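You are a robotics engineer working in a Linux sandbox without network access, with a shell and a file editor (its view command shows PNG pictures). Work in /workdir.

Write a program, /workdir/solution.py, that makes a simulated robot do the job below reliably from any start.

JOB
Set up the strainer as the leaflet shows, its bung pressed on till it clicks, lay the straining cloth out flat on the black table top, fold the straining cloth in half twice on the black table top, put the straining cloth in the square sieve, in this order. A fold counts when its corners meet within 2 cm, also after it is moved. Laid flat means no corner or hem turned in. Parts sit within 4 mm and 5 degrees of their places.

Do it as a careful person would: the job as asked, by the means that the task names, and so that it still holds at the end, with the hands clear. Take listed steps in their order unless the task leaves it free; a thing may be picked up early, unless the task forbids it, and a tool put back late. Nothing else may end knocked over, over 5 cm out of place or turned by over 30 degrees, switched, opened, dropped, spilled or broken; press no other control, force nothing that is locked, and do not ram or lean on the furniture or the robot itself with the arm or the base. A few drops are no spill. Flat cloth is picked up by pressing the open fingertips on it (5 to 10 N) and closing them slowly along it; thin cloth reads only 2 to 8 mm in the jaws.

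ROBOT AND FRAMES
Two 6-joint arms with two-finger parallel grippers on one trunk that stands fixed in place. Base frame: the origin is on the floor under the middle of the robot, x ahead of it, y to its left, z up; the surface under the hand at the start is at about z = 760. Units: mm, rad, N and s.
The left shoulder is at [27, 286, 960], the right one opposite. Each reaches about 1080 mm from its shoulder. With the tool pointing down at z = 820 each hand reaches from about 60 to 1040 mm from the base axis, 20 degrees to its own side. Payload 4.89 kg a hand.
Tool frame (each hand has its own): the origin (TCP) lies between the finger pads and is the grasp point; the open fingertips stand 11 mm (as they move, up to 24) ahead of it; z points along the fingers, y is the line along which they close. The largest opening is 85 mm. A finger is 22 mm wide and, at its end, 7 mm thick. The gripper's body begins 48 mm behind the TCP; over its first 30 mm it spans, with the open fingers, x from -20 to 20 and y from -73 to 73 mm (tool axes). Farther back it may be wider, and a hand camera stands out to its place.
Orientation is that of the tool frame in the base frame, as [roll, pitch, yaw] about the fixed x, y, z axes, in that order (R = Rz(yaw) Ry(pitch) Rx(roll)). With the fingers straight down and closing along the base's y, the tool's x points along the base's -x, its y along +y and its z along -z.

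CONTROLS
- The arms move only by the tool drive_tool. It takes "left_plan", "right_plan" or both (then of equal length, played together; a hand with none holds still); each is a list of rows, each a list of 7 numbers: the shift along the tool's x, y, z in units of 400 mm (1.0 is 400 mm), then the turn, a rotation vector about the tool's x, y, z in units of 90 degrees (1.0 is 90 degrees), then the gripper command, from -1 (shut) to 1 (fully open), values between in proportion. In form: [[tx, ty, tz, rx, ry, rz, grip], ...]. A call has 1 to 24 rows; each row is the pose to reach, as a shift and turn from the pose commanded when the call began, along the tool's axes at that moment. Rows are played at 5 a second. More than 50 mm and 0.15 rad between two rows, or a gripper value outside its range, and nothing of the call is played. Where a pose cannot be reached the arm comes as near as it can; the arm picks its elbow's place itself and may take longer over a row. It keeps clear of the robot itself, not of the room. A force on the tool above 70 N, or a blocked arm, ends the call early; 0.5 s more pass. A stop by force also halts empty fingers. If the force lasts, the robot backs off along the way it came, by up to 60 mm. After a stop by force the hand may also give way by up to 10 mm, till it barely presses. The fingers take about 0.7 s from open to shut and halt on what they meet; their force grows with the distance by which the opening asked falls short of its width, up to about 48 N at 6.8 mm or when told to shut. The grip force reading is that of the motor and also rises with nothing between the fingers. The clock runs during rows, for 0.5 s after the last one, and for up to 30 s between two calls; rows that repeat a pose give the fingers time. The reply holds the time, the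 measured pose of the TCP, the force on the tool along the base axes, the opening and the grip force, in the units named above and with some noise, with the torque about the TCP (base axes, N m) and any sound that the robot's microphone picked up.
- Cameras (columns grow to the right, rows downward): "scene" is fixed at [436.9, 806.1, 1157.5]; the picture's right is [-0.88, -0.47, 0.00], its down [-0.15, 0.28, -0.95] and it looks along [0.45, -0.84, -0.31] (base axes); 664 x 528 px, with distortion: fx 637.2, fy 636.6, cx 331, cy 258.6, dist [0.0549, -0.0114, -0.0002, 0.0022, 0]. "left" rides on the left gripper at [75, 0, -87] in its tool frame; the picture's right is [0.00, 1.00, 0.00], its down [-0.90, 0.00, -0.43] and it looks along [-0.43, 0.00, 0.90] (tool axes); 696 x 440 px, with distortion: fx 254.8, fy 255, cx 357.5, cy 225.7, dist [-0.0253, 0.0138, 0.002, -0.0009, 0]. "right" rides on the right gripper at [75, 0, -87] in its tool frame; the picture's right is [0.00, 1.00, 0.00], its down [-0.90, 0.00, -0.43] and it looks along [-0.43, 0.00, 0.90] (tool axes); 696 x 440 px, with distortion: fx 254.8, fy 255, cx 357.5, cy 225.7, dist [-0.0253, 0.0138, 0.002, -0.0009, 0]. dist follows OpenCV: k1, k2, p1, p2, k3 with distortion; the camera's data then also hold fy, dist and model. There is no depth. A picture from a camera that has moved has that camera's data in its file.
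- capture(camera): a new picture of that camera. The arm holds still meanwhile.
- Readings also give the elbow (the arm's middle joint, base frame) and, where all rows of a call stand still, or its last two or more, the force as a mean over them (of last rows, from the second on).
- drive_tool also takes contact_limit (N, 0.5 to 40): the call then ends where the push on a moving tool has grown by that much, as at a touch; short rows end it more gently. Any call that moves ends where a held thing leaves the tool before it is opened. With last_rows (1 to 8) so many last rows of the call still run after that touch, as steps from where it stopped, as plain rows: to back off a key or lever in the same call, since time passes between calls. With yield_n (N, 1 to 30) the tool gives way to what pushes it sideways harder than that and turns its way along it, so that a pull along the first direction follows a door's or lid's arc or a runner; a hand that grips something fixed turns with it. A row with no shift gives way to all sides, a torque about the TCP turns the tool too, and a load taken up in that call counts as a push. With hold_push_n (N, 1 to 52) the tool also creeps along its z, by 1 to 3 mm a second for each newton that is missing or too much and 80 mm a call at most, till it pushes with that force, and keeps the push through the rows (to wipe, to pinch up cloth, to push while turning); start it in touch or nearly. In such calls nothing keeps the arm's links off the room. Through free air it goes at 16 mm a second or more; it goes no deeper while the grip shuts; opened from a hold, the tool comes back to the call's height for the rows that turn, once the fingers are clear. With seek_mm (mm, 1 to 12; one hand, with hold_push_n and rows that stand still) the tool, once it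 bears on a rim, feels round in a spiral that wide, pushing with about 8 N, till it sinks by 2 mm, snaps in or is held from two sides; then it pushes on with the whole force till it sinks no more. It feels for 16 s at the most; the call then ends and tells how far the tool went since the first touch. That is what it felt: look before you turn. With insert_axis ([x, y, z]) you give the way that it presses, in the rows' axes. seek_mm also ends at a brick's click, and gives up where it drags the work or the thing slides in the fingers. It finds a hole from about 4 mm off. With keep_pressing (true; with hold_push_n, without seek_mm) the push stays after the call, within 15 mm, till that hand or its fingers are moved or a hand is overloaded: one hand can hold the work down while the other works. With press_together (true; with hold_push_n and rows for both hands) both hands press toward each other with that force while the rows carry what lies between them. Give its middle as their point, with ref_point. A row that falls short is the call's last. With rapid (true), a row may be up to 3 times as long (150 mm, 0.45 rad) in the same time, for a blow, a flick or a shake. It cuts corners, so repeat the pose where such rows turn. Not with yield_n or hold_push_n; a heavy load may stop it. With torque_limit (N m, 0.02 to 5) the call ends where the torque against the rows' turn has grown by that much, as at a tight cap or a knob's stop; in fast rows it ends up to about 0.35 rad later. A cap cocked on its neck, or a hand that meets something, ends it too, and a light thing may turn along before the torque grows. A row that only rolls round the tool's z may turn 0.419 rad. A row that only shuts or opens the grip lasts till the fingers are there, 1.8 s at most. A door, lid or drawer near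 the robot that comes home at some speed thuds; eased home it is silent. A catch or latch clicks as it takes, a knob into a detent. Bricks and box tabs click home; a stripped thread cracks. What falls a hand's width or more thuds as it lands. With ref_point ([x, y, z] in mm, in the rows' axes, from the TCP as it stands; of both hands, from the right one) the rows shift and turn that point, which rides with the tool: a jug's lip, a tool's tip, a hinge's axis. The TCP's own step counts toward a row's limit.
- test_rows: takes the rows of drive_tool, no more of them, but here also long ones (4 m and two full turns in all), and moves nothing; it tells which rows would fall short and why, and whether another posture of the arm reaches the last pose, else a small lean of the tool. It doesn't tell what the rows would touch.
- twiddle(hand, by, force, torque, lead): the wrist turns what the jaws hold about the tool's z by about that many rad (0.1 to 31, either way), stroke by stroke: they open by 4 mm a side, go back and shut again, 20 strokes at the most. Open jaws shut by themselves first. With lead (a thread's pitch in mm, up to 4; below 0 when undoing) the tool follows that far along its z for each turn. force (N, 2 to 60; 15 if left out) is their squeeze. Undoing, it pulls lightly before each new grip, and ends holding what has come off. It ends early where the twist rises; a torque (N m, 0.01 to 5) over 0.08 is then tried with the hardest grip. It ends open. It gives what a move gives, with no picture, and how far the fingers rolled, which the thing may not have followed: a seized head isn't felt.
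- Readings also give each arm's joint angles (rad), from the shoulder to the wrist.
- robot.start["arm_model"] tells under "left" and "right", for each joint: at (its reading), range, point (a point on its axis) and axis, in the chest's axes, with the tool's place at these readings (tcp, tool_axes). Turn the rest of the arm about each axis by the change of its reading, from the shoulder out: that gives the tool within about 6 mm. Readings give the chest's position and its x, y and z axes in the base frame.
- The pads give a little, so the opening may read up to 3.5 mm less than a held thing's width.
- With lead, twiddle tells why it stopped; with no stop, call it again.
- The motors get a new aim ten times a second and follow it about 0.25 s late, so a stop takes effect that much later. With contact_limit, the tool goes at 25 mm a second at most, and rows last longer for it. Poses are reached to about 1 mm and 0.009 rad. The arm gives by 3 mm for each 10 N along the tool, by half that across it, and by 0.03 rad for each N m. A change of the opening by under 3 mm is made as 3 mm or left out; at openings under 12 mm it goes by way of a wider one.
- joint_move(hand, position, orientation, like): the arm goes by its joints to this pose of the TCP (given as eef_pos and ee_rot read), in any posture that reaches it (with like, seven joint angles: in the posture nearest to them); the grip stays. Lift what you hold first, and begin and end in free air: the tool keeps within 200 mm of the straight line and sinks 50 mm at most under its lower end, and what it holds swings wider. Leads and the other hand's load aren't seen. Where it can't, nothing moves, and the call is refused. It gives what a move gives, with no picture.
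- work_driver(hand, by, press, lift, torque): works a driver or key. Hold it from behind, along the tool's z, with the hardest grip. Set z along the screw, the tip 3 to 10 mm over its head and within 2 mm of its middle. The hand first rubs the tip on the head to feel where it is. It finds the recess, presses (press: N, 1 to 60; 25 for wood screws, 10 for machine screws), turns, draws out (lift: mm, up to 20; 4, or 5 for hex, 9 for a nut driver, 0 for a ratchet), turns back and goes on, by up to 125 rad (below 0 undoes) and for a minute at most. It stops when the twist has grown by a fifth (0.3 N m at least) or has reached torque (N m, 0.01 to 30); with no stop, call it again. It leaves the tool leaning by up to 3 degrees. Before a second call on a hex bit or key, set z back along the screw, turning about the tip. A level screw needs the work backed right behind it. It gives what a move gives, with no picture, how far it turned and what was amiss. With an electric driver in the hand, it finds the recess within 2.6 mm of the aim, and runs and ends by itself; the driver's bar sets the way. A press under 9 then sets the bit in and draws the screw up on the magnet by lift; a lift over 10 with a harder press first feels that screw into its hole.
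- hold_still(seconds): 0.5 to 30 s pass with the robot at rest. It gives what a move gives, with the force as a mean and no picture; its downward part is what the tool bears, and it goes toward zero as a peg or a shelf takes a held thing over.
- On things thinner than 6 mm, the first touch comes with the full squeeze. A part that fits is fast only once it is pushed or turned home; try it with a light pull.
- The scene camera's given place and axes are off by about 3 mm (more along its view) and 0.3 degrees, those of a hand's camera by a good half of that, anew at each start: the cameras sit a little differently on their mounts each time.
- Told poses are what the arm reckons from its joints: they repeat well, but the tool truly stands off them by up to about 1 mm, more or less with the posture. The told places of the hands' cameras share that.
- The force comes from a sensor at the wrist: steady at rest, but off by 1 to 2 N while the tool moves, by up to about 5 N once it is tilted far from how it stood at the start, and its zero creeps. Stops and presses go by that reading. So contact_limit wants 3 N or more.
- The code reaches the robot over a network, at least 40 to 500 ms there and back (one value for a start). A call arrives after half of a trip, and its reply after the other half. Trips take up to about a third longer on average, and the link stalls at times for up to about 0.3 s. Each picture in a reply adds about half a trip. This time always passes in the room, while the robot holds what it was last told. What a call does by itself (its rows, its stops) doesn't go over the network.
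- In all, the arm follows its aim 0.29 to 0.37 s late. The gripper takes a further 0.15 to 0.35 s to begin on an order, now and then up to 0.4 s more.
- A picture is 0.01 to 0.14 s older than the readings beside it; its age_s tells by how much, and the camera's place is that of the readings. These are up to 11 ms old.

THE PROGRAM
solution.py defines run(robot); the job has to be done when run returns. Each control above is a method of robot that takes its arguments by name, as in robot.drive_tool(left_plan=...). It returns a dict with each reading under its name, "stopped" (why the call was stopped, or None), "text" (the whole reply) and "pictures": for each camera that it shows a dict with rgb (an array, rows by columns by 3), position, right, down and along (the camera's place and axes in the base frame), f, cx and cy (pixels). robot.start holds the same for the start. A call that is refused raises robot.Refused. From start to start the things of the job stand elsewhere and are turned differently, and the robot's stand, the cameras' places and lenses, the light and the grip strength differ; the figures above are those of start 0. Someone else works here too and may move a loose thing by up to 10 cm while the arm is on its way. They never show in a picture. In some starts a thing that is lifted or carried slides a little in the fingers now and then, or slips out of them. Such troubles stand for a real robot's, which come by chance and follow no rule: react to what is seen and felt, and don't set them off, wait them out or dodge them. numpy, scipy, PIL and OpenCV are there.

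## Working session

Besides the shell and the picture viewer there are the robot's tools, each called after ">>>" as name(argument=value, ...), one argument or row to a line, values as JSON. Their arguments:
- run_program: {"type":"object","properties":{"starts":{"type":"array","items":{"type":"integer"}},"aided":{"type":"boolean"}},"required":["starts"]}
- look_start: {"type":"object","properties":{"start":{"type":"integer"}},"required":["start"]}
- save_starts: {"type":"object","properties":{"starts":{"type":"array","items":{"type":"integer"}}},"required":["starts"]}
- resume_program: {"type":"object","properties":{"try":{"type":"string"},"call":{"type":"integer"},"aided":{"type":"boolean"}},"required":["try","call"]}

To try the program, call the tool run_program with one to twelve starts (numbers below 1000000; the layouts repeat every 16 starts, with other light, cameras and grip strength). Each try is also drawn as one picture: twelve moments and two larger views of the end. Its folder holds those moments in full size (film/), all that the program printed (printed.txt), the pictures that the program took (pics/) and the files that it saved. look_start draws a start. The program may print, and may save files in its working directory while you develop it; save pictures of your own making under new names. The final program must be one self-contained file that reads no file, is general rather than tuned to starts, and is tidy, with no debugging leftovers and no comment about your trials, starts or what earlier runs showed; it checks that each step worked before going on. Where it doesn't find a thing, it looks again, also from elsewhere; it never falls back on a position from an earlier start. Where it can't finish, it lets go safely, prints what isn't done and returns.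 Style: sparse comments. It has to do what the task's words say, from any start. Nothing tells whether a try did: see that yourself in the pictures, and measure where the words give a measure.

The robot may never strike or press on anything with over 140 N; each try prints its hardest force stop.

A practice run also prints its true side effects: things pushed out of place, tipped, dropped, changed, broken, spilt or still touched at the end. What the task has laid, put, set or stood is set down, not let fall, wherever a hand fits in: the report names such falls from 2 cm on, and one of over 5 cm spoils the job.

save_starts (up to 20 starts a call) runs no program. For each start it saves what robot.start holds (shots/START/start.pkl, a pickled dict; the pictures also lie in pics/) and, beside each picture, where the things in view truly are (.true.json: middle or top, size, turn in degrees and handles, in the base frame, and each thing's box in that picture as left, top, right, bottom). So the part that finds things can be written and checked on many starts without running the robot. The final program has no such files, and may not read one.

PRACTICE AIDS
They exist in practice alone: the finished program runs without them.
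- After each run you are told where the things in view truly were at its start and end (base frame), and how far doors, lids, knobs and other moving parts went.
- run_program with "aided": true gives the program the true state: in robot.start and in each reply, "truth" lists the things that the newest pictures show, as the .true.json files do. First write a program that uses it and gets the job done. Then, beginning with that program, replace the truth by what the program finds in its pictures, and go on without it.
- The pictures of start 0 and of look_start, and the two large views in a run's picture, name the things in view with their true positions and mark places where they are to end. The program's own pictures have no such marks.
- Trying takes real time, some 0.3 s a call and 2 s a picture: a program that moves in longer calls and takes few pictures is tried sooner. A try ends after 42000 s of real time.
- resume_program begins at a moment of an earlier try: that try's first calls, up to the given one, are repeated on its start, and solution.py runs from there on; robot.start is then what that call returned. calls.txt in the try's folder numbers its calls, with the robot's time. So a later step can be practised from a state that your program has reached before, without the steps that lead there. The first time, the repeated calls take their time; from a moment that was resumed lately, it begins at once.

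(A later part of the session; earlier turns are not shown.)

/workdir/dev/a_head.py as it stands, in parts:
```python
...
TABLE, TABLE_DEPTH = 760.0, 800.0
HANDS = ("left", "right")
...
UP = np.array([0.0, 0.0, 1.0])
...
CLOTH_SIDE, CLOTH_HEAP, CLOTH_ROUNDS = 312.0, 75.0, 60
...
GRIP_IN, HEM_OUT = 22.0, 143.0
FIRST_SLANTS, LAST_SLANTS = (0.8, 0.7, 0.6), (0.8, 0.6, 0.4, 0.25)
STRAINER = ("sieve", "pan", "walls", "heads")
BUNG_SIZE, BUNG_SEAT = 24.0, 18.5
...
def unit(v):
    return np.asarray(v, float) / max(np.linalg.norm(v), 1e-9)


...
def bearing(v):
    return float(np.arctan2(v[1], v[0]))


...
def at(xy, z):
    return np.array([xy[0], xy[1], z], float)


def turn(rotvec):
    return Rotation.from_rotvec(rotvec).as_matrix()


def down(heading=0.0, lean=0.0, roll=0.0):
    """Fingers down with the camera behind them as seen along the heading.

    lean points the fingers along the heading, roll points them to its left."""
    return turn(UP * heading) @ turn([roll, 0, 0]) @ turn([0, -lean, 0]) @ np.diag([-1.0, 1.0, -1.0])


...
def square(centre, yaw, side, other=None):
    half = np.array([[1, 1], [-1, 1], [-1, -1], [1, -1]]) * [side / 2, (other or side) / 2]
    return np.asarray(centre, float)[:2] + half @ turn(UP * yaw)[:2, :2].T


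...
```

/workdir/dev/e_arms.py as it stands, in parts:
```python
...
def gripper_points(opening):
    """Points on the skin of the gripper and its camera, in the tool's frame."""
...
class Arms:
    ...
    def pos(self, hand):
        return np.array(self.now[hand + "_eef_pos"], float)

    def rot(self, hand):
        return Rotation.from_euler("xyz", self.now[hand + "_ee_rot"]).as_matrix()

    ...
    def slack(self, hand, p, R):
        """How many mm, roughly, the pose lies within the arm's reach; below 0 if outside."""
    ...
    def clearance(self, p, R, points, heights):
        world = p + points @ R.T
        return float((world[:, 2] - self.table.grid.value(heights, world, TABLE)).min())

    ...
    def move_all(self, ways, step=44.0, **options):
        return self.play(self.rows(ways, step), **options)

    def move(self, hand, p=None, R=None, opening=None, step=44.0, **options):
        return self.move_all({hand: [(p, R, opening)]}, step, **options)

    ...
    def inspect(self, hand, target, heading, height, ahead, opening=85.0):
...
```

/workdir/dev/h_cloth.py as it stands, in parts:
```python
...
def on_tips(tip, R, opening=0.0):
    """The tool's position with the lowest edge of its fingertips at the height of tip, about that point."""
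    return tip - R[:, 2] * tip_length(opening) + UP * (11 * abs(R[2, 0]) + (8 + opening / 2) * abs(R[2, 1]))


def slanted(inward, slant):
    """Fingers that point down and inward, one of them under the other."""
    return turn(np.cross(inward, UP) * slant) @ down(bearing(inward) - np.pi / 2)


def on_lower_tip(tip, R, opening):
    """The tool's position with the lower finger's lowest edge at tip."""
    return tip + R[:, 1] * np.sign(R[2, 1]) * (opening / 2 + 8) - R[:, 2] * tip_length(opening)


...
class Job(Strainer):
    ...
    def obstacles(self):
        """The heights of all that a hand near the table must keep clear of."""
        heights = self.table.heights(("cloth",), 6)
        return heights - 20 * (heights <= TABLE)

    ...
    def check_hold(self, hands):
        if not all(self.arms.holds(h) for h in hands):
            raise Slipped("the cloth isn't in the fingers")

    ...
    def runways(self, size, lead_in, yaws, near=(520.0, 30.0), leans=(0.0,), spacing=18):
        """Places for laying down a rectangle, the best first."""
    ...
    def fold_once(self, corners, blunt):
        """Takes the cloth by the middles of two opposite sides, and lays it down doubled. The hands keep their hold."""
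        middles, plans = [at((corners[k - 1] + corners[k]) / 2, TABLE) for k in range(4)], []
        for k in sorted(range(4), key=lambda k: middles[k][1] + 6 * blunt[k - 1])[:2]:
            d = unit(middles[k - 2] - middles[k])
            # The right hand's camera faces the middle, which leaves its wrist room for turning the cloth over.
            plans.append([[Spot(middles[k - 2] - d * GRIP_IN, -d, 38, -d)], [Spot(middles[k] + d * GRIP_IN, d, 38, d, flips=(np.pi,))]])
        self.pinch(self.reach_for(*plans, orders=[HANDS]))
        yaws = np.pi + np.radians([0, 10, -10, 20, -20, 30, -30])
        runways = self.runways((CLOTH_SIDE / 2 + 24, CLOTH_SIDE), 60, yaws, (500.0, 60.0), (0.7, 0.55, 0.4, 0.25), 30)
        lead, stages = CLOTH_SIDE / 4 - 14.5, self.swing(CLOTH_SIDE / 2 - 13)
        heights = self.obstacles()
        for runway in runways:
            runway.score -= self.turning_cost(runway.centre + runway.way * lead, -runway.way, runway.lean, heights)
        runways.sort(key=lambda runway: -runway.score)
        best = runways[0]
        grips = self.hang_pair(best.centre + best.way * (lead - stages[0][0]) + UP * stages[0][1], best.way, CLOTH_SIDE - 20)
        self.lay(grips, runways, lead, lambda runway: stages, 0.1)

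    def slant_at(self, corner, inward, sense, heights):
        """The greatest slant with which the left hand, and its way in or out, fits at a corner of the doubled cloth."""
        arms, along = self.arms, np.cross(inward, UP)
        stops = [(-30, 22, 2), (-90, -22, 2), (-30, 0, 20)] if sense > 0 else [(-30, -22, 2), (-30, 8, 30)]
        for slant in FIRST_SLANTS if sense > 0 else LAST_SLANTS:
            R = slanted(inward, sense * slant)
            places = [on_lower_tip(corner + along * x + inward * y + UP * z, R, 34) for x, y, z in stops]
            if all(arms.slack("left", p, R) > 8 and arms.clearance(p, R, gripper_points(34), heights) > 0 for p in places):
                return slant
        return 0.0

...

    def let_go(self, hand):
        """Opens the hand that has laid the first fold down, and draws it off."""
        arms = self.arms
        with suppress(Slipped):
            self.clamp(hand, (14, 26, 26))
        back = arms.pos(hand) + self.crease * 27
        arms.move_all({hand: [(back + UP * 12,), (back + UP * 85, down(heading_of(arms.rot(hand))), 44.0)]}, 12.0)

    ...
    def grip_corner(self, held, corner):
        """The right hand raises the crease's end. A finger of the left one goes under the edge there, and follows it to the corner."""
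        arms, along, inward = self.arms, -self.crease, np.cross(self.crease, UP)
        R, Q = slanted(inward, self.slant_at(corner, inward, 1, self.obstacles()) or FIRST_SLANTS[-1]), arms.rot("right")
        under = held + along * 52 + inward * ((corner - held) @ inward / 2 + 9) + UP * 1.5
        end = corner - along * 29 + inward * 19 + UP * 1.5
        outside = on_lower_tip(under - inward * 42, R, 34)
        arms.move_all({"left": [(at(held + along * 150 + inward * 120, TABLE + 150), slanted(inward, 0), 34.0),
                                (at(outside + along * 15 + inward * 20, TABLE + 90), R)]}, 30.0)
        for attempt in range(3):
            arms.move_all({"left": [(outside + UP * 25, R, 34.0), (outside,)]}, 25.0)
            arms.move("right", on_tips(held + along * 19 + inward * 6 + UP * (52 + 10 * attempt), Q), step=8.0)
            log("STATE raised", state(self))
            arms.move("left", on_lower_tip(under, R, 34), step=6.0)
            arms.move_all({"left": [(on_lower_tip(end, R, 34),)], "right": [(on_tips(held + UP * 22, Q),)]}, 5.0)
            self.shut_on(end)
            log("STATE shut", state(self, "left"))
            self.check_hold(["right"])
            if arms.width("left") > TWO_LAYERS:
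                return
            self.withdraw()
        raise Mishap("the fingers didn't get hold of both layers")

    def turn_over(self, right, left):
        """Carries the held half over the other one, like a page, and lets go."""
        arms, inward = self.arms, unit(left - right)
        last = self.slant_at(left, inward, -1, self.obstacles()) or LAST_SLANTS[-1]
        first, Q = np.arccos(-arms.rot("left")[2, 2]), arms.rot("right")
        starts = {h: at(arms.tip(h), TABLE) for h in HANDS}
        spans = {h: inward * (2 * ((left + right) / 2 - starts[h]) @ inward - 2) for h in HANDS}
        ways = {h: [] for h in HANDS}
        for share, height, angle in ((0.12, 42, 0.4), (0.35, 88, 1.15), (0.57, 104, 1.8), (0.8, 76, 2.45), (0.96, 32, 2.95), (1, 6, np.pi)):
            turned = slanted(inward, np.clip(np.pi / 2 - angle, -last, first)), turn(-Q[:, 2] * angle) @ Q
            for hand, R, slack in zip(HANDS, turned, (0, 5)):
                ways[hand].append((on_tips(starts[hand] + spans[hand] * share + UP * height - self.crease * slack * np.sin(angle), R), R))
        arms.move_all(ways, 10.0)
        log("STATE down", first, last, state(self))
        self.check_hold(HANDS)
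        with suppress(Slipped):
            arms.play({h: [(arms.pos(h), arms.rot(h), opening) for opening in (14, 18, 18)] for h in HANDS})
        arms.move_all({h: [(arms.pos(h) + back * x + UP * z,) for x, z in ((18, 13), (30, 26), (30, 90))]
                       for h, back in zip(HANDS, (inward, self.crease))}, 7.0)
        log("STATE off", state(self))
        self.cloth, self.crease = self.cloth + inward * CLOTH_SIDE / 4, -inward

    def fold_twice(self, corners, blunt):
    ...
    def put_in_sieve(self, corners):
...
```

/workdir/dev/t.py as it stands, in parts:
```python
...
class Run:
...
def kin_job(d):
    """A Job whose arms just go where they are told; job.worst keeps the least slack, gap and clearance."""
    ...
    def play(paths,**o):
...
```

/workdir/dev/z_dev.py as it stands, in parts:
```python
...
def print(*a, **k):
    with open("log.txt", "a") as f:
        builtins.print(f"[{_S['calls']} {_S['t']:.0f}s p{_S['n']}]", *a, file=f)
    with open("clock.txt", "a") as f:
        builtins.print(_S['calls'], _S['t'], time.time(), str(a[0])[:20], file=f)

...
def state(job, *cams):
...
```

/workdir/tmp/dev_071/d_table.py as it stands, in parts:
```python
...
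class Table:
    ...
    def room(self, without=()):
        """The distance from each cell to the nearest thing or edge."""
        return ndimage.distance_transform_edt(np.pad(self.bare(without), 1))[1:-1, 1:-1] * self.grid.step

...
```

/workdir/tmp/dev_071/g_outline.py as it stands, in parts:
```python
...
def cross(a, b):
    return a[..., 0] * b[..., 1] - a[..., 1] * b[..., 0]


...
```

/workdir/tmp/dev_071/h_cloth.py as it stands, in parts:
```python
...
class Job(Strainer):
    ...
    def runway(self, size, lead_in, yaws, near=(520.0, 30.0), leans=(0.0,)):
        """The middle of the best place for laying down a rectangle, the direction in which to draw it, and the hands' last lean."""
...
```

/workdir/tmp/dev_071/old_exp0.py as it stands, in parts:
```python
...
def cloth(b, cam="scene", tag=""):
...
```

```bash
cd /workdir && cat > tmp/k3.py <<'E'
import sys
log=lambda *a:None
from scipy.spatial.distance import cdist
for L in range(16):
  for dy in (0,0.5,-0.7):
    job=kin_job(LAYOUTS[L]);arms=job.arms;job.span=266
    r=job.runways((312,312),80,np.pi+np.radians([0,8,-8,16,-16,25,-25]))[0]
    c=square(r.centre,bearing(r.way)+dy,312)
    def free(held):
        along, inward = -job.crease, np.cross(job.crease, UP)
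        arms.look=lambda h:None
        arms.inspect("left", job.cloth, 0.0, 420, 75)
        k=held+along*HEM_OUT-inward*GRIP_IN
        return k,k+inward*312
    job.free_corners=free
    out=[]
    def wrapf(name):
        f=getattr(job,name)
        def g(*a,**k):
            v=f(*a,**k); b={k[0]:v for k,v in bad(job).items()}
            if b: out.append((name,b))
            return v
        setattr(job,name,g)
    for n in ('fold_once','let_go','grip_corner','turn_over','scoop','carry_in'): wrapf(n)
    try:
        job.fold_twice(c,np.zeros(4))
        cc=square(job.cloth,bearing(job.crease),156)
        job.put_in_sieve(cc)
    except Mishap as e: out.append(('FAIL',str(e)))
    print(L,dy,job.cloth[:2].round(),out)
E
dev/py < tmp/k3.py
```

```text
plan [0] [('left', array([555., 138.]), 0.0), ('right', array([ 555., -130.]), 0.0)]
pinched [('left', 4.0), ('right', 4.0)]
span 264.6666666666667
lay [438.  61.] [-1.  0.] 1 0 0.7
STATE fold1 None
STATE raised None
STATE shut None
STATE down 0.7999999999999998 0.8 None
STATE off None
plan [0] [('left', array([501.,  63.]), 0.0)]
STATE scooped None
STATE deeper None
0 0 [501. 139.] [('let_go', {'slack': -20}), ('grip_corner', {'gap': -1}), ('carry_in', {'clear': -28})]
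plan [0] [('left', array([491., 122.]), 0.0), ('right', array([ 619., -114.]), 0.0)]
pinched [('left', 4.0), ('right', 4.0)]
span 264.6666666666667
lay [438.  61.] [-1.  0.] 1 0 0.7
STATE fold1 None
STATE raised None
STATE shut None
STATE down 0.7999999999999998 0.8 None
STATE off None
plan [0] [('left', array([501.,  63.]), 0.0)]
STATE scooped None
STATE deeper None
0 0.5 [501. 139.] [('let_go', {'slack': -20}), ('grip_corner', {'gap': -1}), ('carry_in', {'clear': -28})]
plan [0] [('left', array([641., 106.]), 0.0), ('right', array([469., -98.]), 0.0)]
pinched [('left', 4.0), ('right', 4.0)]
span 264.6666666666667
lay [438.  61.] [-1.  0.] 1 0 0.7
STATE fold1 None
STATE raised None
STATE shut None
STATE down 0.7999999999999998 0.8 None
STATE off None
plan [0] [('left', array([501.,  63.]), 0.0)]
STATE scooped None
STATE deeper None
0 -0.7 [501. 139.] [('let_go', {'slack': -19}), ('grip_corner', {'gap': -1}), ('carry_in', {'clear': -28})]
plan [0] [('left', array([519., 243.]), 0.0), ('right', array([519., -25.]), 0.0)]
pinched [('left', 4.0), ('right', 4.0)]
span 264.6666666666667
lay [486. 107.] [-0.98 -0.17] 1 5 0.7
STATE fold1 None
STATE raised None
STATE shut None
STATE down 0.7999999999999998 0.8 None
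STATE off None
plan [0] [('left', array([549., 120.]), 0.0)]
STATE scooped None
STATE deeper None
1 0 [535. 195.] [('let_go', {'slack': -9}), ('grip_corner', {'gap': -1}), ('carry_in', {'clear': -28})]
plan [0] [('left', array([455., 227.]), 0.0), ('right', array([583.,  -9.]), 0.0)]
pinched [('left', 4.0), ('right', 4.0)]
span 264.6666666666667
lay [486. 107.] [-0.98 -0.17] 1 5 0.7
STATE fold1 None
STATE raised None
STATE shut None
STATE down 0.7999999999999998 0.8 None
STATE off None
plan [0] [('left', array([549., 120.]), 0.0)]
STATE scooped None
STATE deeper None
1 0.5 [535. 195.] [('let_go', {'slack': -9}), ('grip_corner', {'gap': -1}), ('carry_in', {'clear': -28})]
plan [0] [('left', array([605., 211.]), 0.0), ('right', array([433.,   7.]), 0.0)]
pinched [('left', 4.0), ('right', 4.0)]
span 264.6666666666667
lay [486. 107.] [-0.98 -0.17] 1 5 0.7
STATE fold1 None
STATE raised None
STATE shut None
STATE down 0.7999999999999998 0.8 None
STATE off None
plan [0] [('left', array([549., 120.]), 0.0)]
STATE scooped None
STATE deeper None
1 -0.7 [535. 195.] [('let_go', {'slack': -8}), ('grip_corner', {'gap': -1}), ('carry_in', {'clear': -28})]
plan [0] [('left', array([426.,  48.]), 0.0), ('right', array([ 426., -220.]), 0.0)]
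pinched [('left', 4.0), ('right', 4.0)]
span 264.6666666666667
lay [348.  -1.] [-0.98 -0.17] 1 19 0.55
STATE fold1 None
STATE raised None
STATE shut None
STATE down 0.7999999999999994 0.8 None
STATE off None
plan [0] [('left', array([411.,  12.]), 0.0)]
STATE scooped None
STATE deeper None
2 0 [397.  87.] [('grip_corner', {'gap': -4}), ('carry_in', {'clear': -28})]
plan [0] [('left', array([362.,  32.]), 0.0), ('right', array([ 490., -204.]), 0.0)]
pinched [('left', 4.0), ('right', 4.0)]
span 264.6666666666667
lay [348.  -1.] [-0.98 -0.17] 1 19 0.55
STATE fold1 None
STATE raised None
STATE shut None
STATE down 0.7999999999999994 0.8 None
STATE off None
plan [0] [('left', array([411.,  12.]), 0.0)]
STATE scooped None
STATE deeper None
2 0.5 [397.  87.] [('grip_corner', {'gap': -4}), ('carry_in', {'clear': -28})]
plan [0] [('left', array([512.,  16.]), 0.0), ('right', array([ 340., -188.]), 0.0)]
pinched [('left', 4.0), ('right', 4.0)]
span 264.66666666666674
lay [348.  -1.] [-0.98 -0.17] 1 19 0.55
STATE fold1 None
STATE raised None
STATE shut None
STATE down 0.7999999999999994 0.8 None
STATE off None
plan [0] [('left', array([411.,  12.]), 0.0)]
STATE scooped None
STATE deeper None
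2 -0.7 [397.  87.] [('grip_corner', {'gap': -4}), ('carry_in', {'clear': -28})]
plan [0] [('left', array([558., 147.]), 0.0), ('right', array([ 558., -121.]), 0.0)]
pinched [('left', 4.0), ('right', 4.0)]
span 264.6666666666667
lay [438.  61.] [-1.  0.] 1 0 0.7
STATE fold1 None
STATE raised None
STATE shut None
STATE down 0.7999999999999998 0.8 None
STATE off None
plan [0] [('left', array([501.,  63.]), 0.0)]
STATE scooped None
STATE deeper None
3 0 [501. 139.] [('let_go', {'slack': -20}), ('grip_corner', {'gap': -1}), ('carry_in', {'clear': -28})]
plan [0] [('left', array([494., 131.]), 0.0), ('right', array([ 622., -105.]), 0.0)]
pinched [('left', 4.0), ('right', 4.0)]
span 264.6666666666667
lay [438.  61.] [-1.  0.] 1 0 0.7
STATE fold1 None
STATE raised None
STATE shut None
STATE down 0.7999999999999998 0.8 None
STATE off None
plan [0] [('left', array([501.,  63.]), 0.0)]
STATE scooped None
STATE deeper None
3 0.5 [501. 139.] [('let_go', {'slack': -20}), ('grip_corner', {'gap': -1}), ('carry_in', {'clear': -28})]
plan [0] [('left', array([644., 115.]), 0.0), ('right', array([472., -89.]), 0.0)]
pinched [('left', 4.0), ('right', 4.0)]
span 264.6666666666667
lay [438.  61.] [-1.  0.] 1 0 0.7
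STATE fold1 None
STATE raised None
STATE shut None
STATE down 0.7999999999999998 0.8 None
STATE off None
plan [0] [('left', array([501.,  63.]), 0.0)]
STATE scooped None
STATE deeper None
3 -0.7 [501. 139.] [('let_go', {'slack': -19}), ('grip_corner', {'gap': -1}), ('carry_in', {'clear': -28})]
plan [0] [('left', array([519., 219.]), 0.0), ('right', array([519., -49.]), 0.0)]
pinched [('left', 4.0), ('right', 4.0)]
span 264.6666666666667
lay [474.  85.] [-1.  0.] 1 1 0.7
STATE fold1 None
STATE raised None
STATE shut None
STATE down 0.7999999999999998 0.8 None
STATE off None
plan [0] [('left', array([537.,  87.]), 0.0)]
STATE scooped None
STATE deeper None
4 0 [537. 163.] [('let_go', {'slack': -10}), ('grip_corner', {'gap': -1}), ('carry_in', {'clear': -28})]
plan [0] [('left', array([455., 203.]), 0.0), ('right', array([583., -33.]), 0.0)]
pinched [('left', 4.0), ('right', 4.0)]
span 264.6666666666667
lay [474.  85.] [-1.  0.] 1 1 0.7
STATE fold1 None
STATE raised None
STATE shut None
STATE down 0.7999999999999998 0.8 None
STATE off None
plan [0] [('left', array([537.,  87.]), 0.0)]
STATE scooped None
STATE deeper None
4 0.5 [537. 163.] [('let_go', {'slack': -10}), ('grip_corner', {'gap': -1}), ('carry_in', {'clear': -28})]
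plan [0] [('left', array([605., 187.]), 0.0), ('right', array([433., -17.]), 0.0)]
pinched [('left', 4.0), ('right', 4.0)]
span 264.6666666666667
lay [474.  85.] [-1.  0.] 1 1 0.7
STATE fold1 None
STATE raised None
STATE shut None
STATE down 0.7999999999999998 0.8 None
STATE off None
plan [0] [('left', array([537.,  87.]), 0.0)]
STATE scooped None
STATE deeper None
4 -0.7 [537. 163.] [('let_go', {'slack': -10}), ('grip_corner', {'gap': -1}), ('carry_in', {'clear': -28})]
plan [0] [('left', array([555., 141.]), 0.0), ('right', array([ 555., -127.]), 0.0)]
pinched [('left', 4.0), ('right', 4.0)]
span 264.6666666666667
lay [438.  61.] [-1.  0.] 1 0 0.7
STATE fold1 None
STATE raised None
STATE shut None
STATE down 0.7999999999999998 0.8 None
STATE off None
plan [0] [('left', array([501.,  63.]), 0.0)]
STATE scooped None
STATE deeper None
5 0 [501. 139.] [('let_go', {'slack': -20}), ('grip_corner', {'gap': -1}), ('carry_in', {'clear': -28})]
plan [0] [('left', array([491., 125.]), 0.0), ('right', array([ 619., -111.]), 0.0)]
pinched [('left', 4.0), ('right', 4.0)]
span 264.6666666666667
lay [438.  61.] [-1.  0.] 1 0 0.7
STATE fold1 None
STATE raised None
STATE shut None
STATE down 0.7999999999999998 0.8 None
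STATE off None
plan [0] [('left', array([501.,  63.]), 0.0)]
STATE scooped None
STATE deeper None
5 0.5 [501. 139.] [('let_go', {'slack': -20}), ('grip_corner', {'gap': -1}), ('carry_in', {'clear': -28})]
plan [0] [('left', array([641., 109.]), 0.0), ('right', array([469., -95.]), 0.0)]
pinched [('left', 4.0), ('right', 4.0)]
span 264.6666666666667
lay [438.  61.] [-1.  0.] 1 0 0.7
STATE fold1 None
STATE raised None
STATE shut None
STATE down 0.7999999999999998 0.8 None
STATE off None
plan [0] [('left', array([501.,  63.]), 0.0)]
STATE scooped None
STATE deeper None
5 -0.7 [501. 139.] [('let_go', {'slack': -19}), ('grip_corner', {'gap': -1}), ('carry_in', {'clear': -28})]
plan [0] [('left', array([459., 234.]), 0.0), ('right', array([459., -34.]), 0.0)]
pinched [('left', 4.0), ('right', 4.0)]
span 264.66666666666663
lay [462. 114.] [-0.94 -0.34] 1 4 0.7
STATE fold1 None
STATE raised None
STATE shut None
STATE down 0.7999999999999998 0.8 None
STATE off None
plan [0] [('left', array([521., 138.]), 0.0)]
STATE scooped None
STATE deeper None
6 0 [495. 209.] [('fold_once', {'slack': -3}), ('let_go', {'slack': -16}), ('grip_corner', {'gap': -1}), ('carry_in', {'clear': -28})]
plan [0] [('left', array([395., 218.]), 0.0), ('right', array([523., -18.]), 0.0)]
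pinched [('left', 4.0), ('right', 4.0)]
span 264.66666666666663
lay [462. 114.] [-0.94 -0.34] 1 4 0.7
STATE fold1 None
STATE raised None
STATE shut None
STATE down 0.7999999999999998 0.8 None
STATE off None
plan [0] [('left', array([521., 138.]), 0.0)]
STATE scooped None
STATE deeper None
6 0.5 [495. 209.] [('fold_once', {'slack': -3}), ('let_go', {'slack': -16}), ('grip_corner', {'gap': -1}), ('carry_in', {'clear': -28})]
plan [1] [('left', array([357., 186.]), 0.0), ('right', array([561.,  14.]), 0.0)]
pinched [('left', 4.0), ('right', 4.0)]
span 264.66666666666663
lay [462. 114.] [-0.94 -0.34] 1 4 0.7
STATE fold1 None
STATE raised None
STATE shut None
STATE down 0.7999999999999998 0.8 None
STATE off None
plan [0] [('left', array([521., 138.]), 0.0)]
STATE scooped None
STATE deeper None
6 -0.7 [495. 209.] [('fold_once', {'slack': -3}), ('let_go', {'slack': -16}), ('grip_corner', {'gap': -1}), ('carry_in', {'clear': -28})]
plan [0] [('left', array([521., 158.]), 0.0), ('right', array([ 559., -108.]), 0.0)]
pinched [('left', 4.0), ('right', 4.0)]
span 264.66666666666663
lay [342.  20.] [-0.98 -0.17] 1 6 0.7
STATE fold1 None
STATE raised None
STATE shut None
STATE down 0.7999999999999998 0.8 None
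STATE off None
plan [0] [('left', array([405.,  33.]), 0.0)]
STATE scooped None
STATE deeper None
7 0 [391. 108.] [('fold_once', {'slack': -6}), ('let_go', {'slack': -12}), ('grip_corner', {'gap': -1}), ('carry_in', {'clear': -28})]
plan [0] [('left', array([460., 133.]), 0.0), ('right', array([620., -83.]), 0.0)]
pinched [('left', 4.0), ('right', 4.0)]
span 264.66666666666663
lay [342.  20.] [-0.98 -0.17] 1 6 0.7
STATE fold1 None
STATE raised None
STATE shut None
STATE down 0.7999999999999998 0.8 None
STATE off None
plan [0] [('left', array([405.,  33.]), 0.0)]
STATE scooped None
STATE deeper None
7 0.5 [391. 108.] [('fold_once', {'slack': -6}), ('let_go', {'slack': -12}), ('grip_corner', {'gap': -1}), ('carry_in', {'clear': -28})]
plan [0] [('left', array([611., 139.]), 0.0), ('right', array([469., -89.]), 0.0)]
pinched [('left', 4.0), ('right', 4.0)]
span 264.66666666666674
lay [342.  20.] [-0.98 -0.17] 1 6 0.7
STATE fold1 None
STATE raised None
STATE shut None
STATE down 0.7999999999999998 0.8 None
STATE off None
plan [0] [('left', array([405.,  33.]), 0.0)]
STATE scooped None
STATE deeper None
7 -0.7 [391. 108.] [('fold_once', {'slack': -6}), ('let_go', {'slack': -12}), ('grip_corner', {'gap': -1}), ('carry_in', {'clear': -28})]
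plan [0] [('left', array([404., 221.]), 0.0), ('right', array([442., -45.]), 0.0)]
pinched [('left', 4.0), ('right', 4.0)]
span 264.66666666666663
lay [365.  53.] [-0.87 -0.5 ] 1 13 0.7
STATE fold1 None
STATE raised None
STATE shut None
STATE down 0.8000000000000002 0.25 None
STATE off None
plan [0] [('left', array([419.,  87.]), 0.0)]
STATE scooped None
STATE deeper None
8 0 [381. 153.] [('grip_corner', {'gap': -1}), ('turn_over', {'gap': 10}), ('carry_in', {'clear': -28})]
plan [0] [('left', array([343., 196.]), 0.0), ('right', array([503., -20.]), 0.0)]
pinched [('left', 4.0), ('right', 4.0)]
span 264.66666666666663
lay [365.  53.] [-0.87 -0.5 ] 1 13 0.7
STATE fold1 None
STATE raised None
STATE shut None
STATE down 0.8000000000000002 0.25 None
STATE off None
plan [0] [('left', array([419.,  87.]), 0.0)]
STATE scooped None
STATE deeper None
8 0.5 [381. 153.] [('grip_corner', {'gap': -1}), ('turn_over', {'gap': 10}), ('carry_in', {'clear': -28})]
plan [0] [('left', array([494., 202.]), 0.0), ('right', array([352., -26.]), 0.0)]
pinched [('left', 4.0), ('right', 4.0)]
span 264.66666666666674
lay [369.  54.] [-0.94 -0.34] 1 17 0.7
STATE fold1 None
STATE raised None
STATE shut None
STATE down 0.7999999999999998 0.4 None
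STATE off None
plan [0] [('left', array([428.,  78.]), 0.0)]
STATE scooped None
STATE deeper None
8 -0.7 [402. 149.] [('fold_once', {'slack': -6}), ('let_go', {'slack': -7}), ('grip_corner', {'gap': -1}), ('turn_over', {'gap': 17}), ('carry_in', {'clear': -28})]
plan [0] [('left', array([519., 165.]), 0.0), ('right', array([ 519., -103.]), 0.0)]
pinched [('left', 4.0), ('right', 4.0)]
span 264.6666666666667
lay [438.  61.] [-1.  0.] 1 0 0.7
STATE fold1 None
STATE raised None
STATE shut None
STATE down 0.7999999999999998 0.8 None
STATE off None
plan [0] [('left', array([501.,  63.]), 0.0)]
STATE scooped None
STATE deeper None
9 0 [501. 139.] [('let_go', {'slack': -20}), ('grip_corner', {'gap': -1}), ('carry_in', {'clear': -28})]
plan [0] [('left', array([455., 149.]), 0.0), ('right', array([583., -87.]), 0.0)]
pinched [('left', 4.0), ('right', 4.0)]
span 264.6666666666667
lay [438.  61.] [-1.  0.] 1 0 0.7
STATE fold1 None
STATE raised None
STATE shut None
STATE down 0.7999999999999998 0.8 None
STATE off None
plan [0] [('left', array([501.,  63.]), 0.0)]
STATE scooped None
STATE deeper None
9 0.5 [501. 139.] [('let_go', {'slack': -20}), ('grip_corner', {'gap': -1}), ('carry_in', {'clear': -28})]
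plan [0] [('left', array([605., 133.]), 0.0), ('right', array([433., -71.]), 0.0)]
pinched [('left', 4.0), ('right', 4.0)]
span 264.6666666666667
lay [438.  61.] [-1.  0.] 1 0 0.7
STATE fold1 None
STATE raised None
STATE shut None
STATE down 0.7999999999999998 0.8 None
STATE off None
plan [0] [('left', array([501.,  63.]), 0.0)]
STATE scooped None
STATE deeper None
9 -0.7 [501. 139.] [('let_go', {'slack': -19}), ('grip_corner', {'gap': -1}), ('carry_in', {'clear': -28})]
plan [0] [('left', array([504., 159.]), 0.0), ('right', array([ 504., -109.]), 0.0)]
pinched [('left', 4.0), ('right', 4.0)]
span 264.6666666666667
lay [381.  -3.] [-0.98  0.17] 1 0 0.7
STATE fold1 None
STATE raised None
STATE shut None
STATE down 0.7999999999999998 0.8 None
STATE off None
plan [0] [('left', array([444., -12.]), 0.0)]
STATE scooped None
STATE deeper None
10 0 [458.  63.] [('let_go', {'slack': -9}), ('grip_corner', {'gap': -1}), ('turn_over', {'clear': -3}), ('carry_in', {'clear': -28})]
plan [0] [('left', array([440., 143.]), 0.0), ('right', array([568., -93.]), 0.0)]
pinched [('left', 4.0), ('right', 4.0)]
span 264.6666666666667
lay [381.  -3.] [-0.98  0.17] 1 0 0.7
STATE fold1 None
STATE raised None
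STATE shut None
STATE down 0.7999999999999998 0.8 None
STATE off None
plan [0] [('left', array([444., -12.]), 0.0)]
STATE scooped None
STATE deeper None
10 0.5 [458.  63.] [('let_go', {'slack': -9}), ('grip_corner', {'gap': -1}), ('turn_over', {'clear': -3}), ('carry_in', {'clear': -28})]
plan [0] [('left', array([590., 127.]), 0.0), ('right', array([418., -77.]), 0.0)]
pinched [('left', 4.0), ('right', 4.0)]
span 264.66666666666663
lay [381.  -3.] [-0.98  0.17] 1 0 0.7
STATE fold1 None
STATE raised None
STATE shut None
STATE down 0.7999999999999998 0.8 None
STATE off None
plan [0] [('left', array([444., -12.]), 0.0)]
STATE scooped None
STATE deeper None
10 -0.7 [458.  63.] [('let_go', {'slack': -9}), ('grip_corner', {'gap': -1}), ('turn_over', {'clear': -3}), ('carry_in', {'clear': -28})]
plan [0] [('left', array([516., 201.]), 0.0), ('right', array([516., -67.]), 0.0)]
pinched [('left', 4.0), ('right', 4.0)]
span 264.6666666666667
lay [438.  50.] [-0.98 -0.17] 1 1 0.7
STATE fold1 None
STATE raised None
STATE shut None
STATE down 0.7999999999999994 0.8 None
STATE off None
plan [0] [('left', array([501.,  63.]), 0.0)]
STATE scooped None
STATE deeper None
11 0 [487. 138.] [('grip_corner', {'gap': -1}), ('turn_over', {'clear': -11}), ('carry_in', {'clear': -28})]
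plan [0] [('left', array([452., 185.]), 0.0), ('right', array([580., -51.]), 0.0)]
pinched [('left', 4.0), ('right', 4.0)]
span 264.6666666666667
lay [438.  50.] [-0.98 -0.17] 1 1 0.7
STATE fold1 None
STATE raised None
STATE shut None
STATE down 0.7999999999999994 0.8 None
STATE off None
plan [0] [('left', array([501.,  63.]), 0.0)]
STATE scooped None
STATE deeper None
11 0.5 [487. 138.] [('grip_corner', {'gap': -1}), ('turn_over', {'clear': -11}), ('carry_in', {'clear': -28})]
plan [0] [('left', array([602., 169.]), 0.0), ('right', array([430., -35.]), 0.0)]
pinched [('left', 4.0), ('right', 4.0)]
span 264.6666666666667
lay [438.  50.] [-0.98 -0.17] 1 1 0.7
STATE fold1 None
STATE raised None
STATE shut None
STATE down 0.7999999999999994 0.8 None
STATE off None
plan [0] [('left', array([501.,  63.]), 0.0)]
STATE scooped None
STATE deeper None
11 -0.7 [487. 138.] [('grip_corner', {'gap': -1}), ('turn_over', {'clear': -11}), ('carry_in', {'clear': -28})]
plan [0] [('left', array([519., 234.]), 0.0), ('right', array([519., -34.]), 0.0)]
pinched [('left', 4.0), ('right', 4.0)]
span 264.6666666666667
lay [498.  98.] [-0.98 -0.17] 1 4 0.7
STATE fold1 None
STATE raised None
STATE shut None
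STATE down 0.7999999999999998 0.8 None
STATE off None
plan [0] [('left', array([561., 111.]), 0.0)]
STATE scooped None
STATE deeper None
12 0 [547. 186.] [('grip_corner', {'gap': -1}), ('carry_in', {'clear': -28})]
plan [0] [('left', array([455., 218.]), 0.0), ('right', array([583., -18.]), 0.0)]
pinched [('left', 4.0), ('right', 4.0)]
span 264.6666666666667
lay [498.  98.] [-0.98 -0.17] 1 4 0.7
STATE fold1 None
STATE raised None
STATE shut None
STATE down 0.7999999999999998 0.8 None
STATE off None
plan [0] [('left', array([561., 111.]), 0.0)]
STATE scooped None
STATE deeper None
12 0.5 [547. 186.] [('grip_corner', {'gap': -1}), ('carry_in', {'clear': -28})]
plan [0] [('left', array([605., 202.]), 0.0), ('right', array([433.,  -2.]), 0.0)]
pinched [('left', 4.0), ('right', 4.0)]
span 264.6666666666667
lay [498.  98.] [-0.98 -0.17] 1 4 0.7
STATE fold1 None
STATE raised None
STATE shut None
STATE down 0.7999999999999998 0.8 None
STATE off None
plan [0] [('left', array([561., 111.]), 0.0)]
STATE scooped None
STATE deeper None
12 -0.7 [547. 186.] [('grip_corner', {'gap': -1}), ('carry_in', {'clear': -28})]
plan [0] [('left', array([513., 174.]), 0.0), ('right', array([513., -94.]), 0.0)]
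pinched [('left', 4.0), ('right', 4.0)]
span 264.6666666666667
lay [438.  61.] [-1.  0.] 1 0 0.7
STATE fold1 None
STATE raised None
STATE shut None
STATE down 0.7999999999999998 0.8 None
STATE off None
plan [0] [('left', array([501.,  63.]), 0.0)]
STATE scooped None
STATE deeper None
13 0 [501. 139.] [('let_go', {'slack': -20}), ('grip_corner', {'gap': -1}), ('turn_over', {'clear': -2}), ('carry_in', {'clear': -28})]
plan [0] [('left', array([449., 158.]), 0.0), ('right', array([577., -78.]), 0.0)]
pinched [('left', 4.0), ('right', 4.0)]
span 264.6666666666667
lay [438.  61.] [-1.  0.] 1 0 0.7
STATE fold1 None
STATE raised None
STATE shut None
STATE down 0.7999999999999998 0.8 None
STATE off None
plan [0] [('left', array([501.,  63.]), 0.0)]
STATE scooped None
STATE deeper None
13 0.5 [501. 139.] [('let_go', {'slack': -20}), ('grip_corner', {'gap': -1}), ('turn_over', {'clear': -2}), ('carry_in', {'clear': -28})]
plan [0] [('left', array([599., 142.]), 0.0), ('right', array([427., -62.]), 0.0)]
pinched [('left', 4.0), ('right', 4.0)]
span 264.6666666666667
lay [438.  61.] [-1.  0.] 1 0 0.7
STATE fold1 None
STATE raised None
STATE shut None
STATE down 0.7999999999999998 0.8 None
STATE off None
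plan [0] [('left', array([501.,  63.]), 0.0)]
STATE scooped None
STATE deeper None
13 -0.7 [501. 139.] [('let_go', {'slack': -19}), ('grip_corner', {'gap': -1}), ('turn_over', {'clear': -2}), ('carry_in', {'clear': -28})]
plan [0] [('left', array([558.,  99.]), 0.0), ('right', array([ 558., -169.]), 0.0)]
pinched [('left', 4.0), ('right', 4.0)]
span 264.6666666666667
lay [432.  28.] [-1.  0.] 1 0 0.7
STATE fold1 None
STATE raised None
STATE shut None
STATE down 0.7999999999999998 0.8 None
STATE off None
plan [0] [('left', array([495.,  30.]), 0.0)]
STATE scooped None
STATE deeper None
14 0 [495. 106.] [('grip_corner', {'gap': -1}), ('carry_in', {'clear': -28})]
plan [0] [('left', array([494.,  83.]), 0.0), ('right', array([ 622., -153.]), 0.0)]
pinched [('left', 4.0), ('right', 4.0)]
span 264.6666666666667
lay [432.  28.] [-1.  0.] 1 0 0.7
STATE fold1 None
STATE raised None
STATE shut None
STATE down 0.7999999999999998 0.8 None
STATE off None
plan [0] [('left', array([495.,  30.]), 0.0)]
STATE scooped None
STATE deeper None
14 0.5 [495. 106.] [('grip_corner', {'gap': -1}), ('carry_in', {'clear': -28})]
plan [0] [('left', array([644.,  67.]), 0.0), ('right', array([ 472., -137.]), 0.0)]
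pinched [('left', 4.0), ('right', 4.0)]
span 264.6666666666667
lay [432.  28.] [-1.  0.] 1 0 0.7
STATE fold1 None
STATE raised None
STATE shut None
STATE down 0.7999999999999998 0.8 None
STATE off None
plan [0] [('left', array([495.,  30.]), 0.0)]
STATE scooped None
STATE deeper None
14 -0.7 [495. 106.] [('grip_corner', {'gap': -1}), ('carry_in', {'clear': -28})]
plan [0] [('left', array([468., 263.]), 0.0), ('right', array([354.,  21.]), 0.0)]
pinched [('left', 4.0), ('right', 4.0)]
span 264.66666666666663
lay [422. 128.] [-0.87 -0.5 ] 1 37 0.25
STATE fold1 None
STATE raised None
STATE shut None
STATE down 0.8000000000000002 0.4 None
STATE off None
plan [0] [('left', array([476., 162.]), 0.0)]
STATE scooped None
STATE deeper None
15 0 [438. 228.] [('fold_once', {'slack': -4}), ('let_go', {'slack': -8}), ('grip_corner', {'gap': -15}), ('turn_over', {'gap': -6}), ('carry_in', {'clear': -28})]
plan [0] [('left', array([402., 276.]), 0.0), ('right', array([420.,   8.]), 0.0)]
pinched [('left', 4.0), ('right', 4.0)]
span 264.66666666666663
lay [422. 128.] [-0.87 -0.5 ] 1 37 0.25
STATE fold1 None
STATE raised None
STATE shut None
STATE down 0.8000000000000002 0.4 None
STATE off None
plan [0] [('left', array([476., 162.]), 0.0)]
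STATE scooped None
STATE deeper None
15 0.5 [438. 228.] [('fold_once', {'slack': -4}), ('let_go', {'slack': -9}), ('grip_corner', {'gap': -15}), ('turn_over', {'gap': -6}), ('carry_in', {'clear': -28})]
plan [0] [('left', array([355., 264.]), 0.0), ('right', array([467.,  20.]), 0.0)]
pinched [('left', 4.0), ('right', 4.0)]
span 264.66666666666663
lay [422. 128.] [-0.87 -0.5 ] 1 37 0.25
STATE fold1 None
STATE raised None
STATE shut None
STATE down 0.8000000000000002 0.4 None
STATE off None
plan [0] [('left', array([476., 162.]), 0.0)]
STATE scooped None
STATE deeper None
15 -0.7 [438. 228.] [('fold_once', {'slack': -4}), ('let_go', {'slack': -9}), ('grip_corner', {'gap': -15}), ('turn_over', {'gap': -6}), ('carry_in', {'clear': -28})]
```

```bash
cd /workdir && python3 - <<'E'
s=open('dev/h_cloth.py').read()
a=s.index("    def slant_at(self"); b=s.index("    def let_go(self")
s=s[:a]+'''    def fits(self, hand, poses, opening, heights):
        return all(self.arms.slack(hand, p, R) > 0 and self.arms.clearance(p, R, gripper_points(opening), heights) > 0 for p, R in poses)

    def first_slant(self, corner, along, heights):
        """The greatest slant with which the left hand can follow the doubled cloth's right edge to this corner, or 0."""
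        inward = np.cross(UP, along)
        for slant in (0.8, 0.7, 0.6):
            R = slanted(inward, slant)
            stops = [(on_lower_tip(corner - along * x + inward * y + UP * z, R, 34), R) for x, y, z in ((30, 10, 2), (90, -22, 2), (75, -10, 70))]
            if self.fits("left", stops, 34, heights):
                return slant
        return 0.0

    def page_turn(self, tips, middle, along, first, Q, heights):
        """Waypoints that take the fingertips over to the other side of the middle and draw them off, and the left hand's last slant.

        That slant is 0 where there is no room. The right hand, which stands at Q, rolls round its fingers."""
        inward = np.cross(UP, along)
        stages = [(0.12, 42, 0.4, 0), (0.35, 88, 1.15, 0), (0.57, 104, 1.8, 0), (0.8, 76, 2.45, 0), (0.96, 32, 2.95, 0),
                  (1, 6, np.pi, 0), (1, 19, np.pi, 18), (1, 32, np.pi, 30), (1, 95, np.pi, 30)]
        for last in (0.8, 0.6, 0.4, 0.25):
            ways = {h: [] for h in HANDS}
            for share, height, angle, off in stages:
                turned = slanted(inward, np.clip(np.pi / 2 - angle, -last, first)), turn(-Q[:, 2] * angle) @ Q
                for hand, R, shift in zip(HANDS, turned, (inward * off, along * (5 * np.sin(angle) - off))):
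                    tip = at(tips[hand], TABLE + height) + inward * share * (2 * (middle - tips[hand]) @ inward - 2)
                    ways[hand].append((on_tips(tip + shift, R), R))
            if all(self.fits(h, ways[h][4:], 18, heights) for h in HANDS):
                return ways, last
        return ways, 0.0

    def turning_cost(self, middle, along, heights):
        """How awkward the second fold would be with the middle of the first one there."""
        inward = np.cross(UP, along)
        held = middle - inward * (CLOTH_SIDE / 2 - GRIP_IN)
        first = self.first_slant(held + along * HEM_OUT - inward * GRIP_IN, along, heights)
        tips = {"left": held + along * (HEM_OUT - 29), "right": held}
        _, last = self.page_turn(tips, middle, along, first, down(bearing(-inward), roll=0.7), heights)
        return 150 * (0.8 - first) + 40 * (0.8 - last) + 300 * (not first or not last)

'''+s[b:]
s=s.replace("-runway.way, runway.lean, heights)","-runway.way, heights)")
s=s.replace('''        R, Q = slanted(inward, self.slant_at(corner, inward, 1, self.obstacles()) or FIRST_SLANTS[-1]), arms.rot("right")
''','''        R = slanted(inward, self.first_slant(corner, along, self.obstacles()) or 0.6)
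        Q = turn(inward * (np.arccos(-arms.rot("right")[2, 2]) - 0.7)) @ arms.rot("right")
''')
s=s.replace('''        arms.move_all({"left": [(at(held + along * 150''','''        arms.move("right", on_tips(held + UP * 8, Q), Q, step=8.0)
        arms.move_all({"left": [(at(held + along * 150''')
a=s.index("        arms, inward = self.arms, unit(left - right)"); b=s.index("        log(\"STATE off\"")
s=s[:a]+'''        arms, inward = self.arms, unit(left - right)
        ways, _ = self.page_turn({h: arms.tip(h) for h in HANDS}, (left + right) / 2, np.cross(inward, UP),
                                 np.arccos(-arms.rot("left")[2, 2]), arms.rot("right"), self.obstacles())
        arms.move_all({h: way[:-3] for h, way in ways.items()}, 10.0)
        log("STATE down", _, state(self))
        self.check_hold(HANDS)
        with suppress(Slipped):
            arms.play({h: [(arms.pos(h), arms.rot(h), opening) for opening in (14, 18, 18)] for h in HANDS})
        arms.move_all({h: way[-3:] for h, way in ways.items()}, 7.0)
'''+s[b:]
open('dev/h_cloth.py','w').write(s)
s=open('dev/a_head.py').read()
s=s.replace("\nFIRST_SLANTS, LAST_SLANTS = (0.8, 0.7, 0.6), (0.8, 0.6, 0.4, 0.25)","")
open('dev/a_head.py','w').write(s)
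E
dev/py <<'E'
print(down(-np.pi/2,roll=0.7).round(2), (turn(np.cross(UP,[-1,0,0])*0.7)@down(-np.pi/2)).round(2), (turn(np.array([0,1,0])*(0.25-0.7))@turn(np.cross(UP,[-1,0,0])*0.25)@down(-np.pi/2)).round(2),sep='\n')
E
sed -i 's/for dy in (0,0.5,-0.7)/for dy in (0,-0.7)/' tmp/k3.py; time dev/py < tmp/k3.py | grep -E "^[0-9]|^lay|down" | sed 's/STATE down//;s/None//;s/, (.carry_in., {.clear.: -28})//' | paste - - - | cut -c1-200
```

```text
[[-0.    0.76  0.64]
 [ 1.    0.    0.  ]
 [ 0.    0.64 -0.76]]
[[-0.    0.76  0.64]
 [ 1.    0.    0.  ]
 [-0.    0.64 -0.76]]
[[-0.    0.76  0.64]
 [ 1.    0.    0.  ]
 [-0.    0.64 -0.76]]
lay [438.  61.] [-1.  0.] 1 0 0.7	 0.8 	0 0 [501. 139.] [('let_go', {'slack': -20}), ('grip_corner', {'gap': -1})]
lay [438.  61.] [-1.  0.] 1 0 0.7	 0.8 	0 -0.7 [501. 139.] [('let_go', {'slack': -19}), ('grip_corner', {'gap': -1})]
lay [486. 107.] [-0.98 -0.17] 1 3 0.7	 0.8 	1 0 [535. 195.] [('let_go', {'slack': -9}), ('grip_corner', {'gap': -1})]
lay [486. 107.] [-0.98 -0.17] 1 3 0.7	 0.8 	1 -0.7 [535. 195.] [('let_go', {'slack': -8}), ('grip_corner', {'gap': -1})]
lay [348.  -1.] [-0.98 -0.17] 1 19 0.55	 0.8 	2 0 [397.  87.] [('grip_corner', {'slack': -13, 'gap': -1}), ('turn_over', {'slack': -9})]
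lay [348.  -1.] [-0.98 -0.17] 1 19 0.55	 0.8 	2 -0.7 [397.  87.] [('grip_corner', {'slack': -13, 'gap': -1}), ('turn_over', {'slack': -9})]
lay [438.  61.] [-1.  0.] 1 0 0.7	 0.8 	3 0 [501. 139.] [('let_go', {'slack': -20}), ('grip_corner', {'gap': -1})]
lay [438.  61.] [-1.  0.] 1 0 0.7	 0.8 	3 -0.7 [501. 139.] [('let_go', {'slack': -19}), ('grip_corner', {'gap': -1})]
lay [438.  62.] [-0.98 -0.17] 1 1 0.7	 0.8 	4 0 [487. 150.] [('let_go', {'slack': -7}), ('grip_corner', {'gap': -1})]
lay [438.  62.] [-0.98 -0.17] 1 1 0.7	 0.8 	4 -0.7 [487. 150.] [('let_go', {'slack': -6}), ('grip_corner', {'gap': -1})]
lay [438.  61.] [-1.  0.] 1 0 0.7	 0.8 	5 0 [501. 139.] [('let_go', {'slack': -20}), ('grip_corner', {'gap': -1})]
lay [438.  61.] [-1.  0.] 1 0 0.7	 0.8 	5 -0.7 [501. 139.] [('let_go', {'slack': -19}), ('grip_corner', {'gap': -1})]
lay [462. 114.] [-0.94 -0.34] 1 4 0.7	 0.8 	6 0 [495. 209.] [('fold_once', {'slack': -3}), ('let_go', {'slack': -16}), ('grip_corner', {'gap': -1})]
lay [462. 114.] [-0.94 -0.34] 1 4 0.7	 0.8 	6 -0.7 [495. 209.] [('fold_once', {'slack': -3}), ('let_go', {'slack': -16}), ('grip_corner', {'gap': -1})]
lay [342.  20.] [-0.98 -0.17] 1 6 0.7	 0.8 	7 0 [391. 108.] [('fold_once', {'slack': -6}), ('let_go', {'slack': -12}), ('grip_corner', {'gap': -1})]
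lay [342.  20.] [-0.98 -0.17] 1 6 0.7	 0.8 	7 -0.7 [391. 108.] [('fold_once', {'slack': -6}), ('let_go', {'slack': -12}), ('grip_corner', {'gap': -1})]
lay [369.  54.] [-0.94 -0.34] 1 6 0.7	 0.4 	8 0 [402. 149.] [('fold_once', {'slack': -6}), ('let_go', {'slack': -7}), ('grip_corner', {'gap': -1}), ('turn_over', {'gap': 17})]
lay [369.  54.] [-0.94 -0.34] 1 6 0.7	 0.4 	8 -0.7 [402. 149.] [('fold_once', {'slack': -6}), ('let_go', {'slack': -7}), ('grip_corner', {'gap': -1}), ('turn_over', {'gap': 17})]
lay [414.  43.] [-1.  0.] 1 0 0.7	 0.8 	9 0 [477. 121.] [('fold_once', {'slack': 0}), ('let_go', {'slack': -21}), ('grip_corner', {'gap': -1})]
lay [414.  43.] [-1.  0.] 1 0 0.7	 0.8 	9 -0.7 [477. 121.] [('fold_once', {'slack': 0}), ('let_go', {'slack': -20}), ('grip_corner', {'gap': -1})]
lay [366.   8.] [-0.94  0.34] 1 0 0.7	 0.8 	10 0 [453.  59.] [('fold_once', {'slack': -3}), ('let_go', {'slack': -31}), ('grip_corner', {'gap': -43}), ('turn_over', {'gap': 18})]
lay [366.   8.] [-0.94  0.34] 1 0 0.7	 0.8 	10 -0.7 [453.  59.] [('fold_once', {'slack': -3}), ('let_go', {'slack': -31}), ('grip_corner', {'gap': -43}), ('turn_over', {'gap': 18})]
lay [414.  32.] [-0.98 -0.17] 1 0 0.7	 0.8 	11 0 [463. 120.] [('grip_corner', {'gap': -1})]
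lay [414.  32.] [-0.98 -0.17] 1 0 0.7	 0.8 	11 -0.7 [463. 120.] [('grip_corner', {'gap': -1})]
lay [498.  98.] [-0.98 -0.17] 1 4 0.7	 0.8 	12 0 [547. 186.] [('grip_corner', {'gap': -1})]
lay [498.  98.] [-0.98 -0.17] 1 4 0.7	 0.8 	12 -0.7 [547. 186.] [('grip_corner', {'gap': -1})]
lay [414.  43.] [-1.  0.] 1 0 0.7	 0.8 	13 0 [477. 121.] [('fold_once', {'slack': 0}), ('let_go', {'slack': -21}), ('grip_corner', {'gap': -1})]
lay [414.  43.] [-1.  0.] 1 0 0.7	 0.8 	13 -0.7 [477. 121.] [('fold_once', {'slack': 0}), ('let_go', {'slack': -20}), ('grip_corner', {'gap': -1})]
lay [432.  28.] [-1.  0.] 1 0 0.7	 0.8 	14 0 [495. 106.] [('grip_corner', {'gap': -1})]
lay [432.  28.] [-1.  0.] 1 0 0.7	 0.8 	14 -0.7 [495. 106.] [('grip_corner', {'gap': -1})]
lay [422. 128.] [-0.87 -0.5 ] 1 37 0.25	 0.4 	15 0 [438. 228.] [('fold_once', {'slack': -4}), ('let_go', {'slack': -8}), ('grip_corner', {'gap': -1}), ('turn_over', {'gap': 17})]
lay [422. 128.] [-0.87 -0.5 ] 1 37 0.25	 0.4 	15 -0.7 [438. 228.] [('fold_once', {'slack': -4}), ('let_go', {'slack': -9}), ('grip_corner', {'gap': -1}), ('turn_over', {'gap': 17})]
real	2m23.948s
user	2m22.431s
sys	0m1.681s
```

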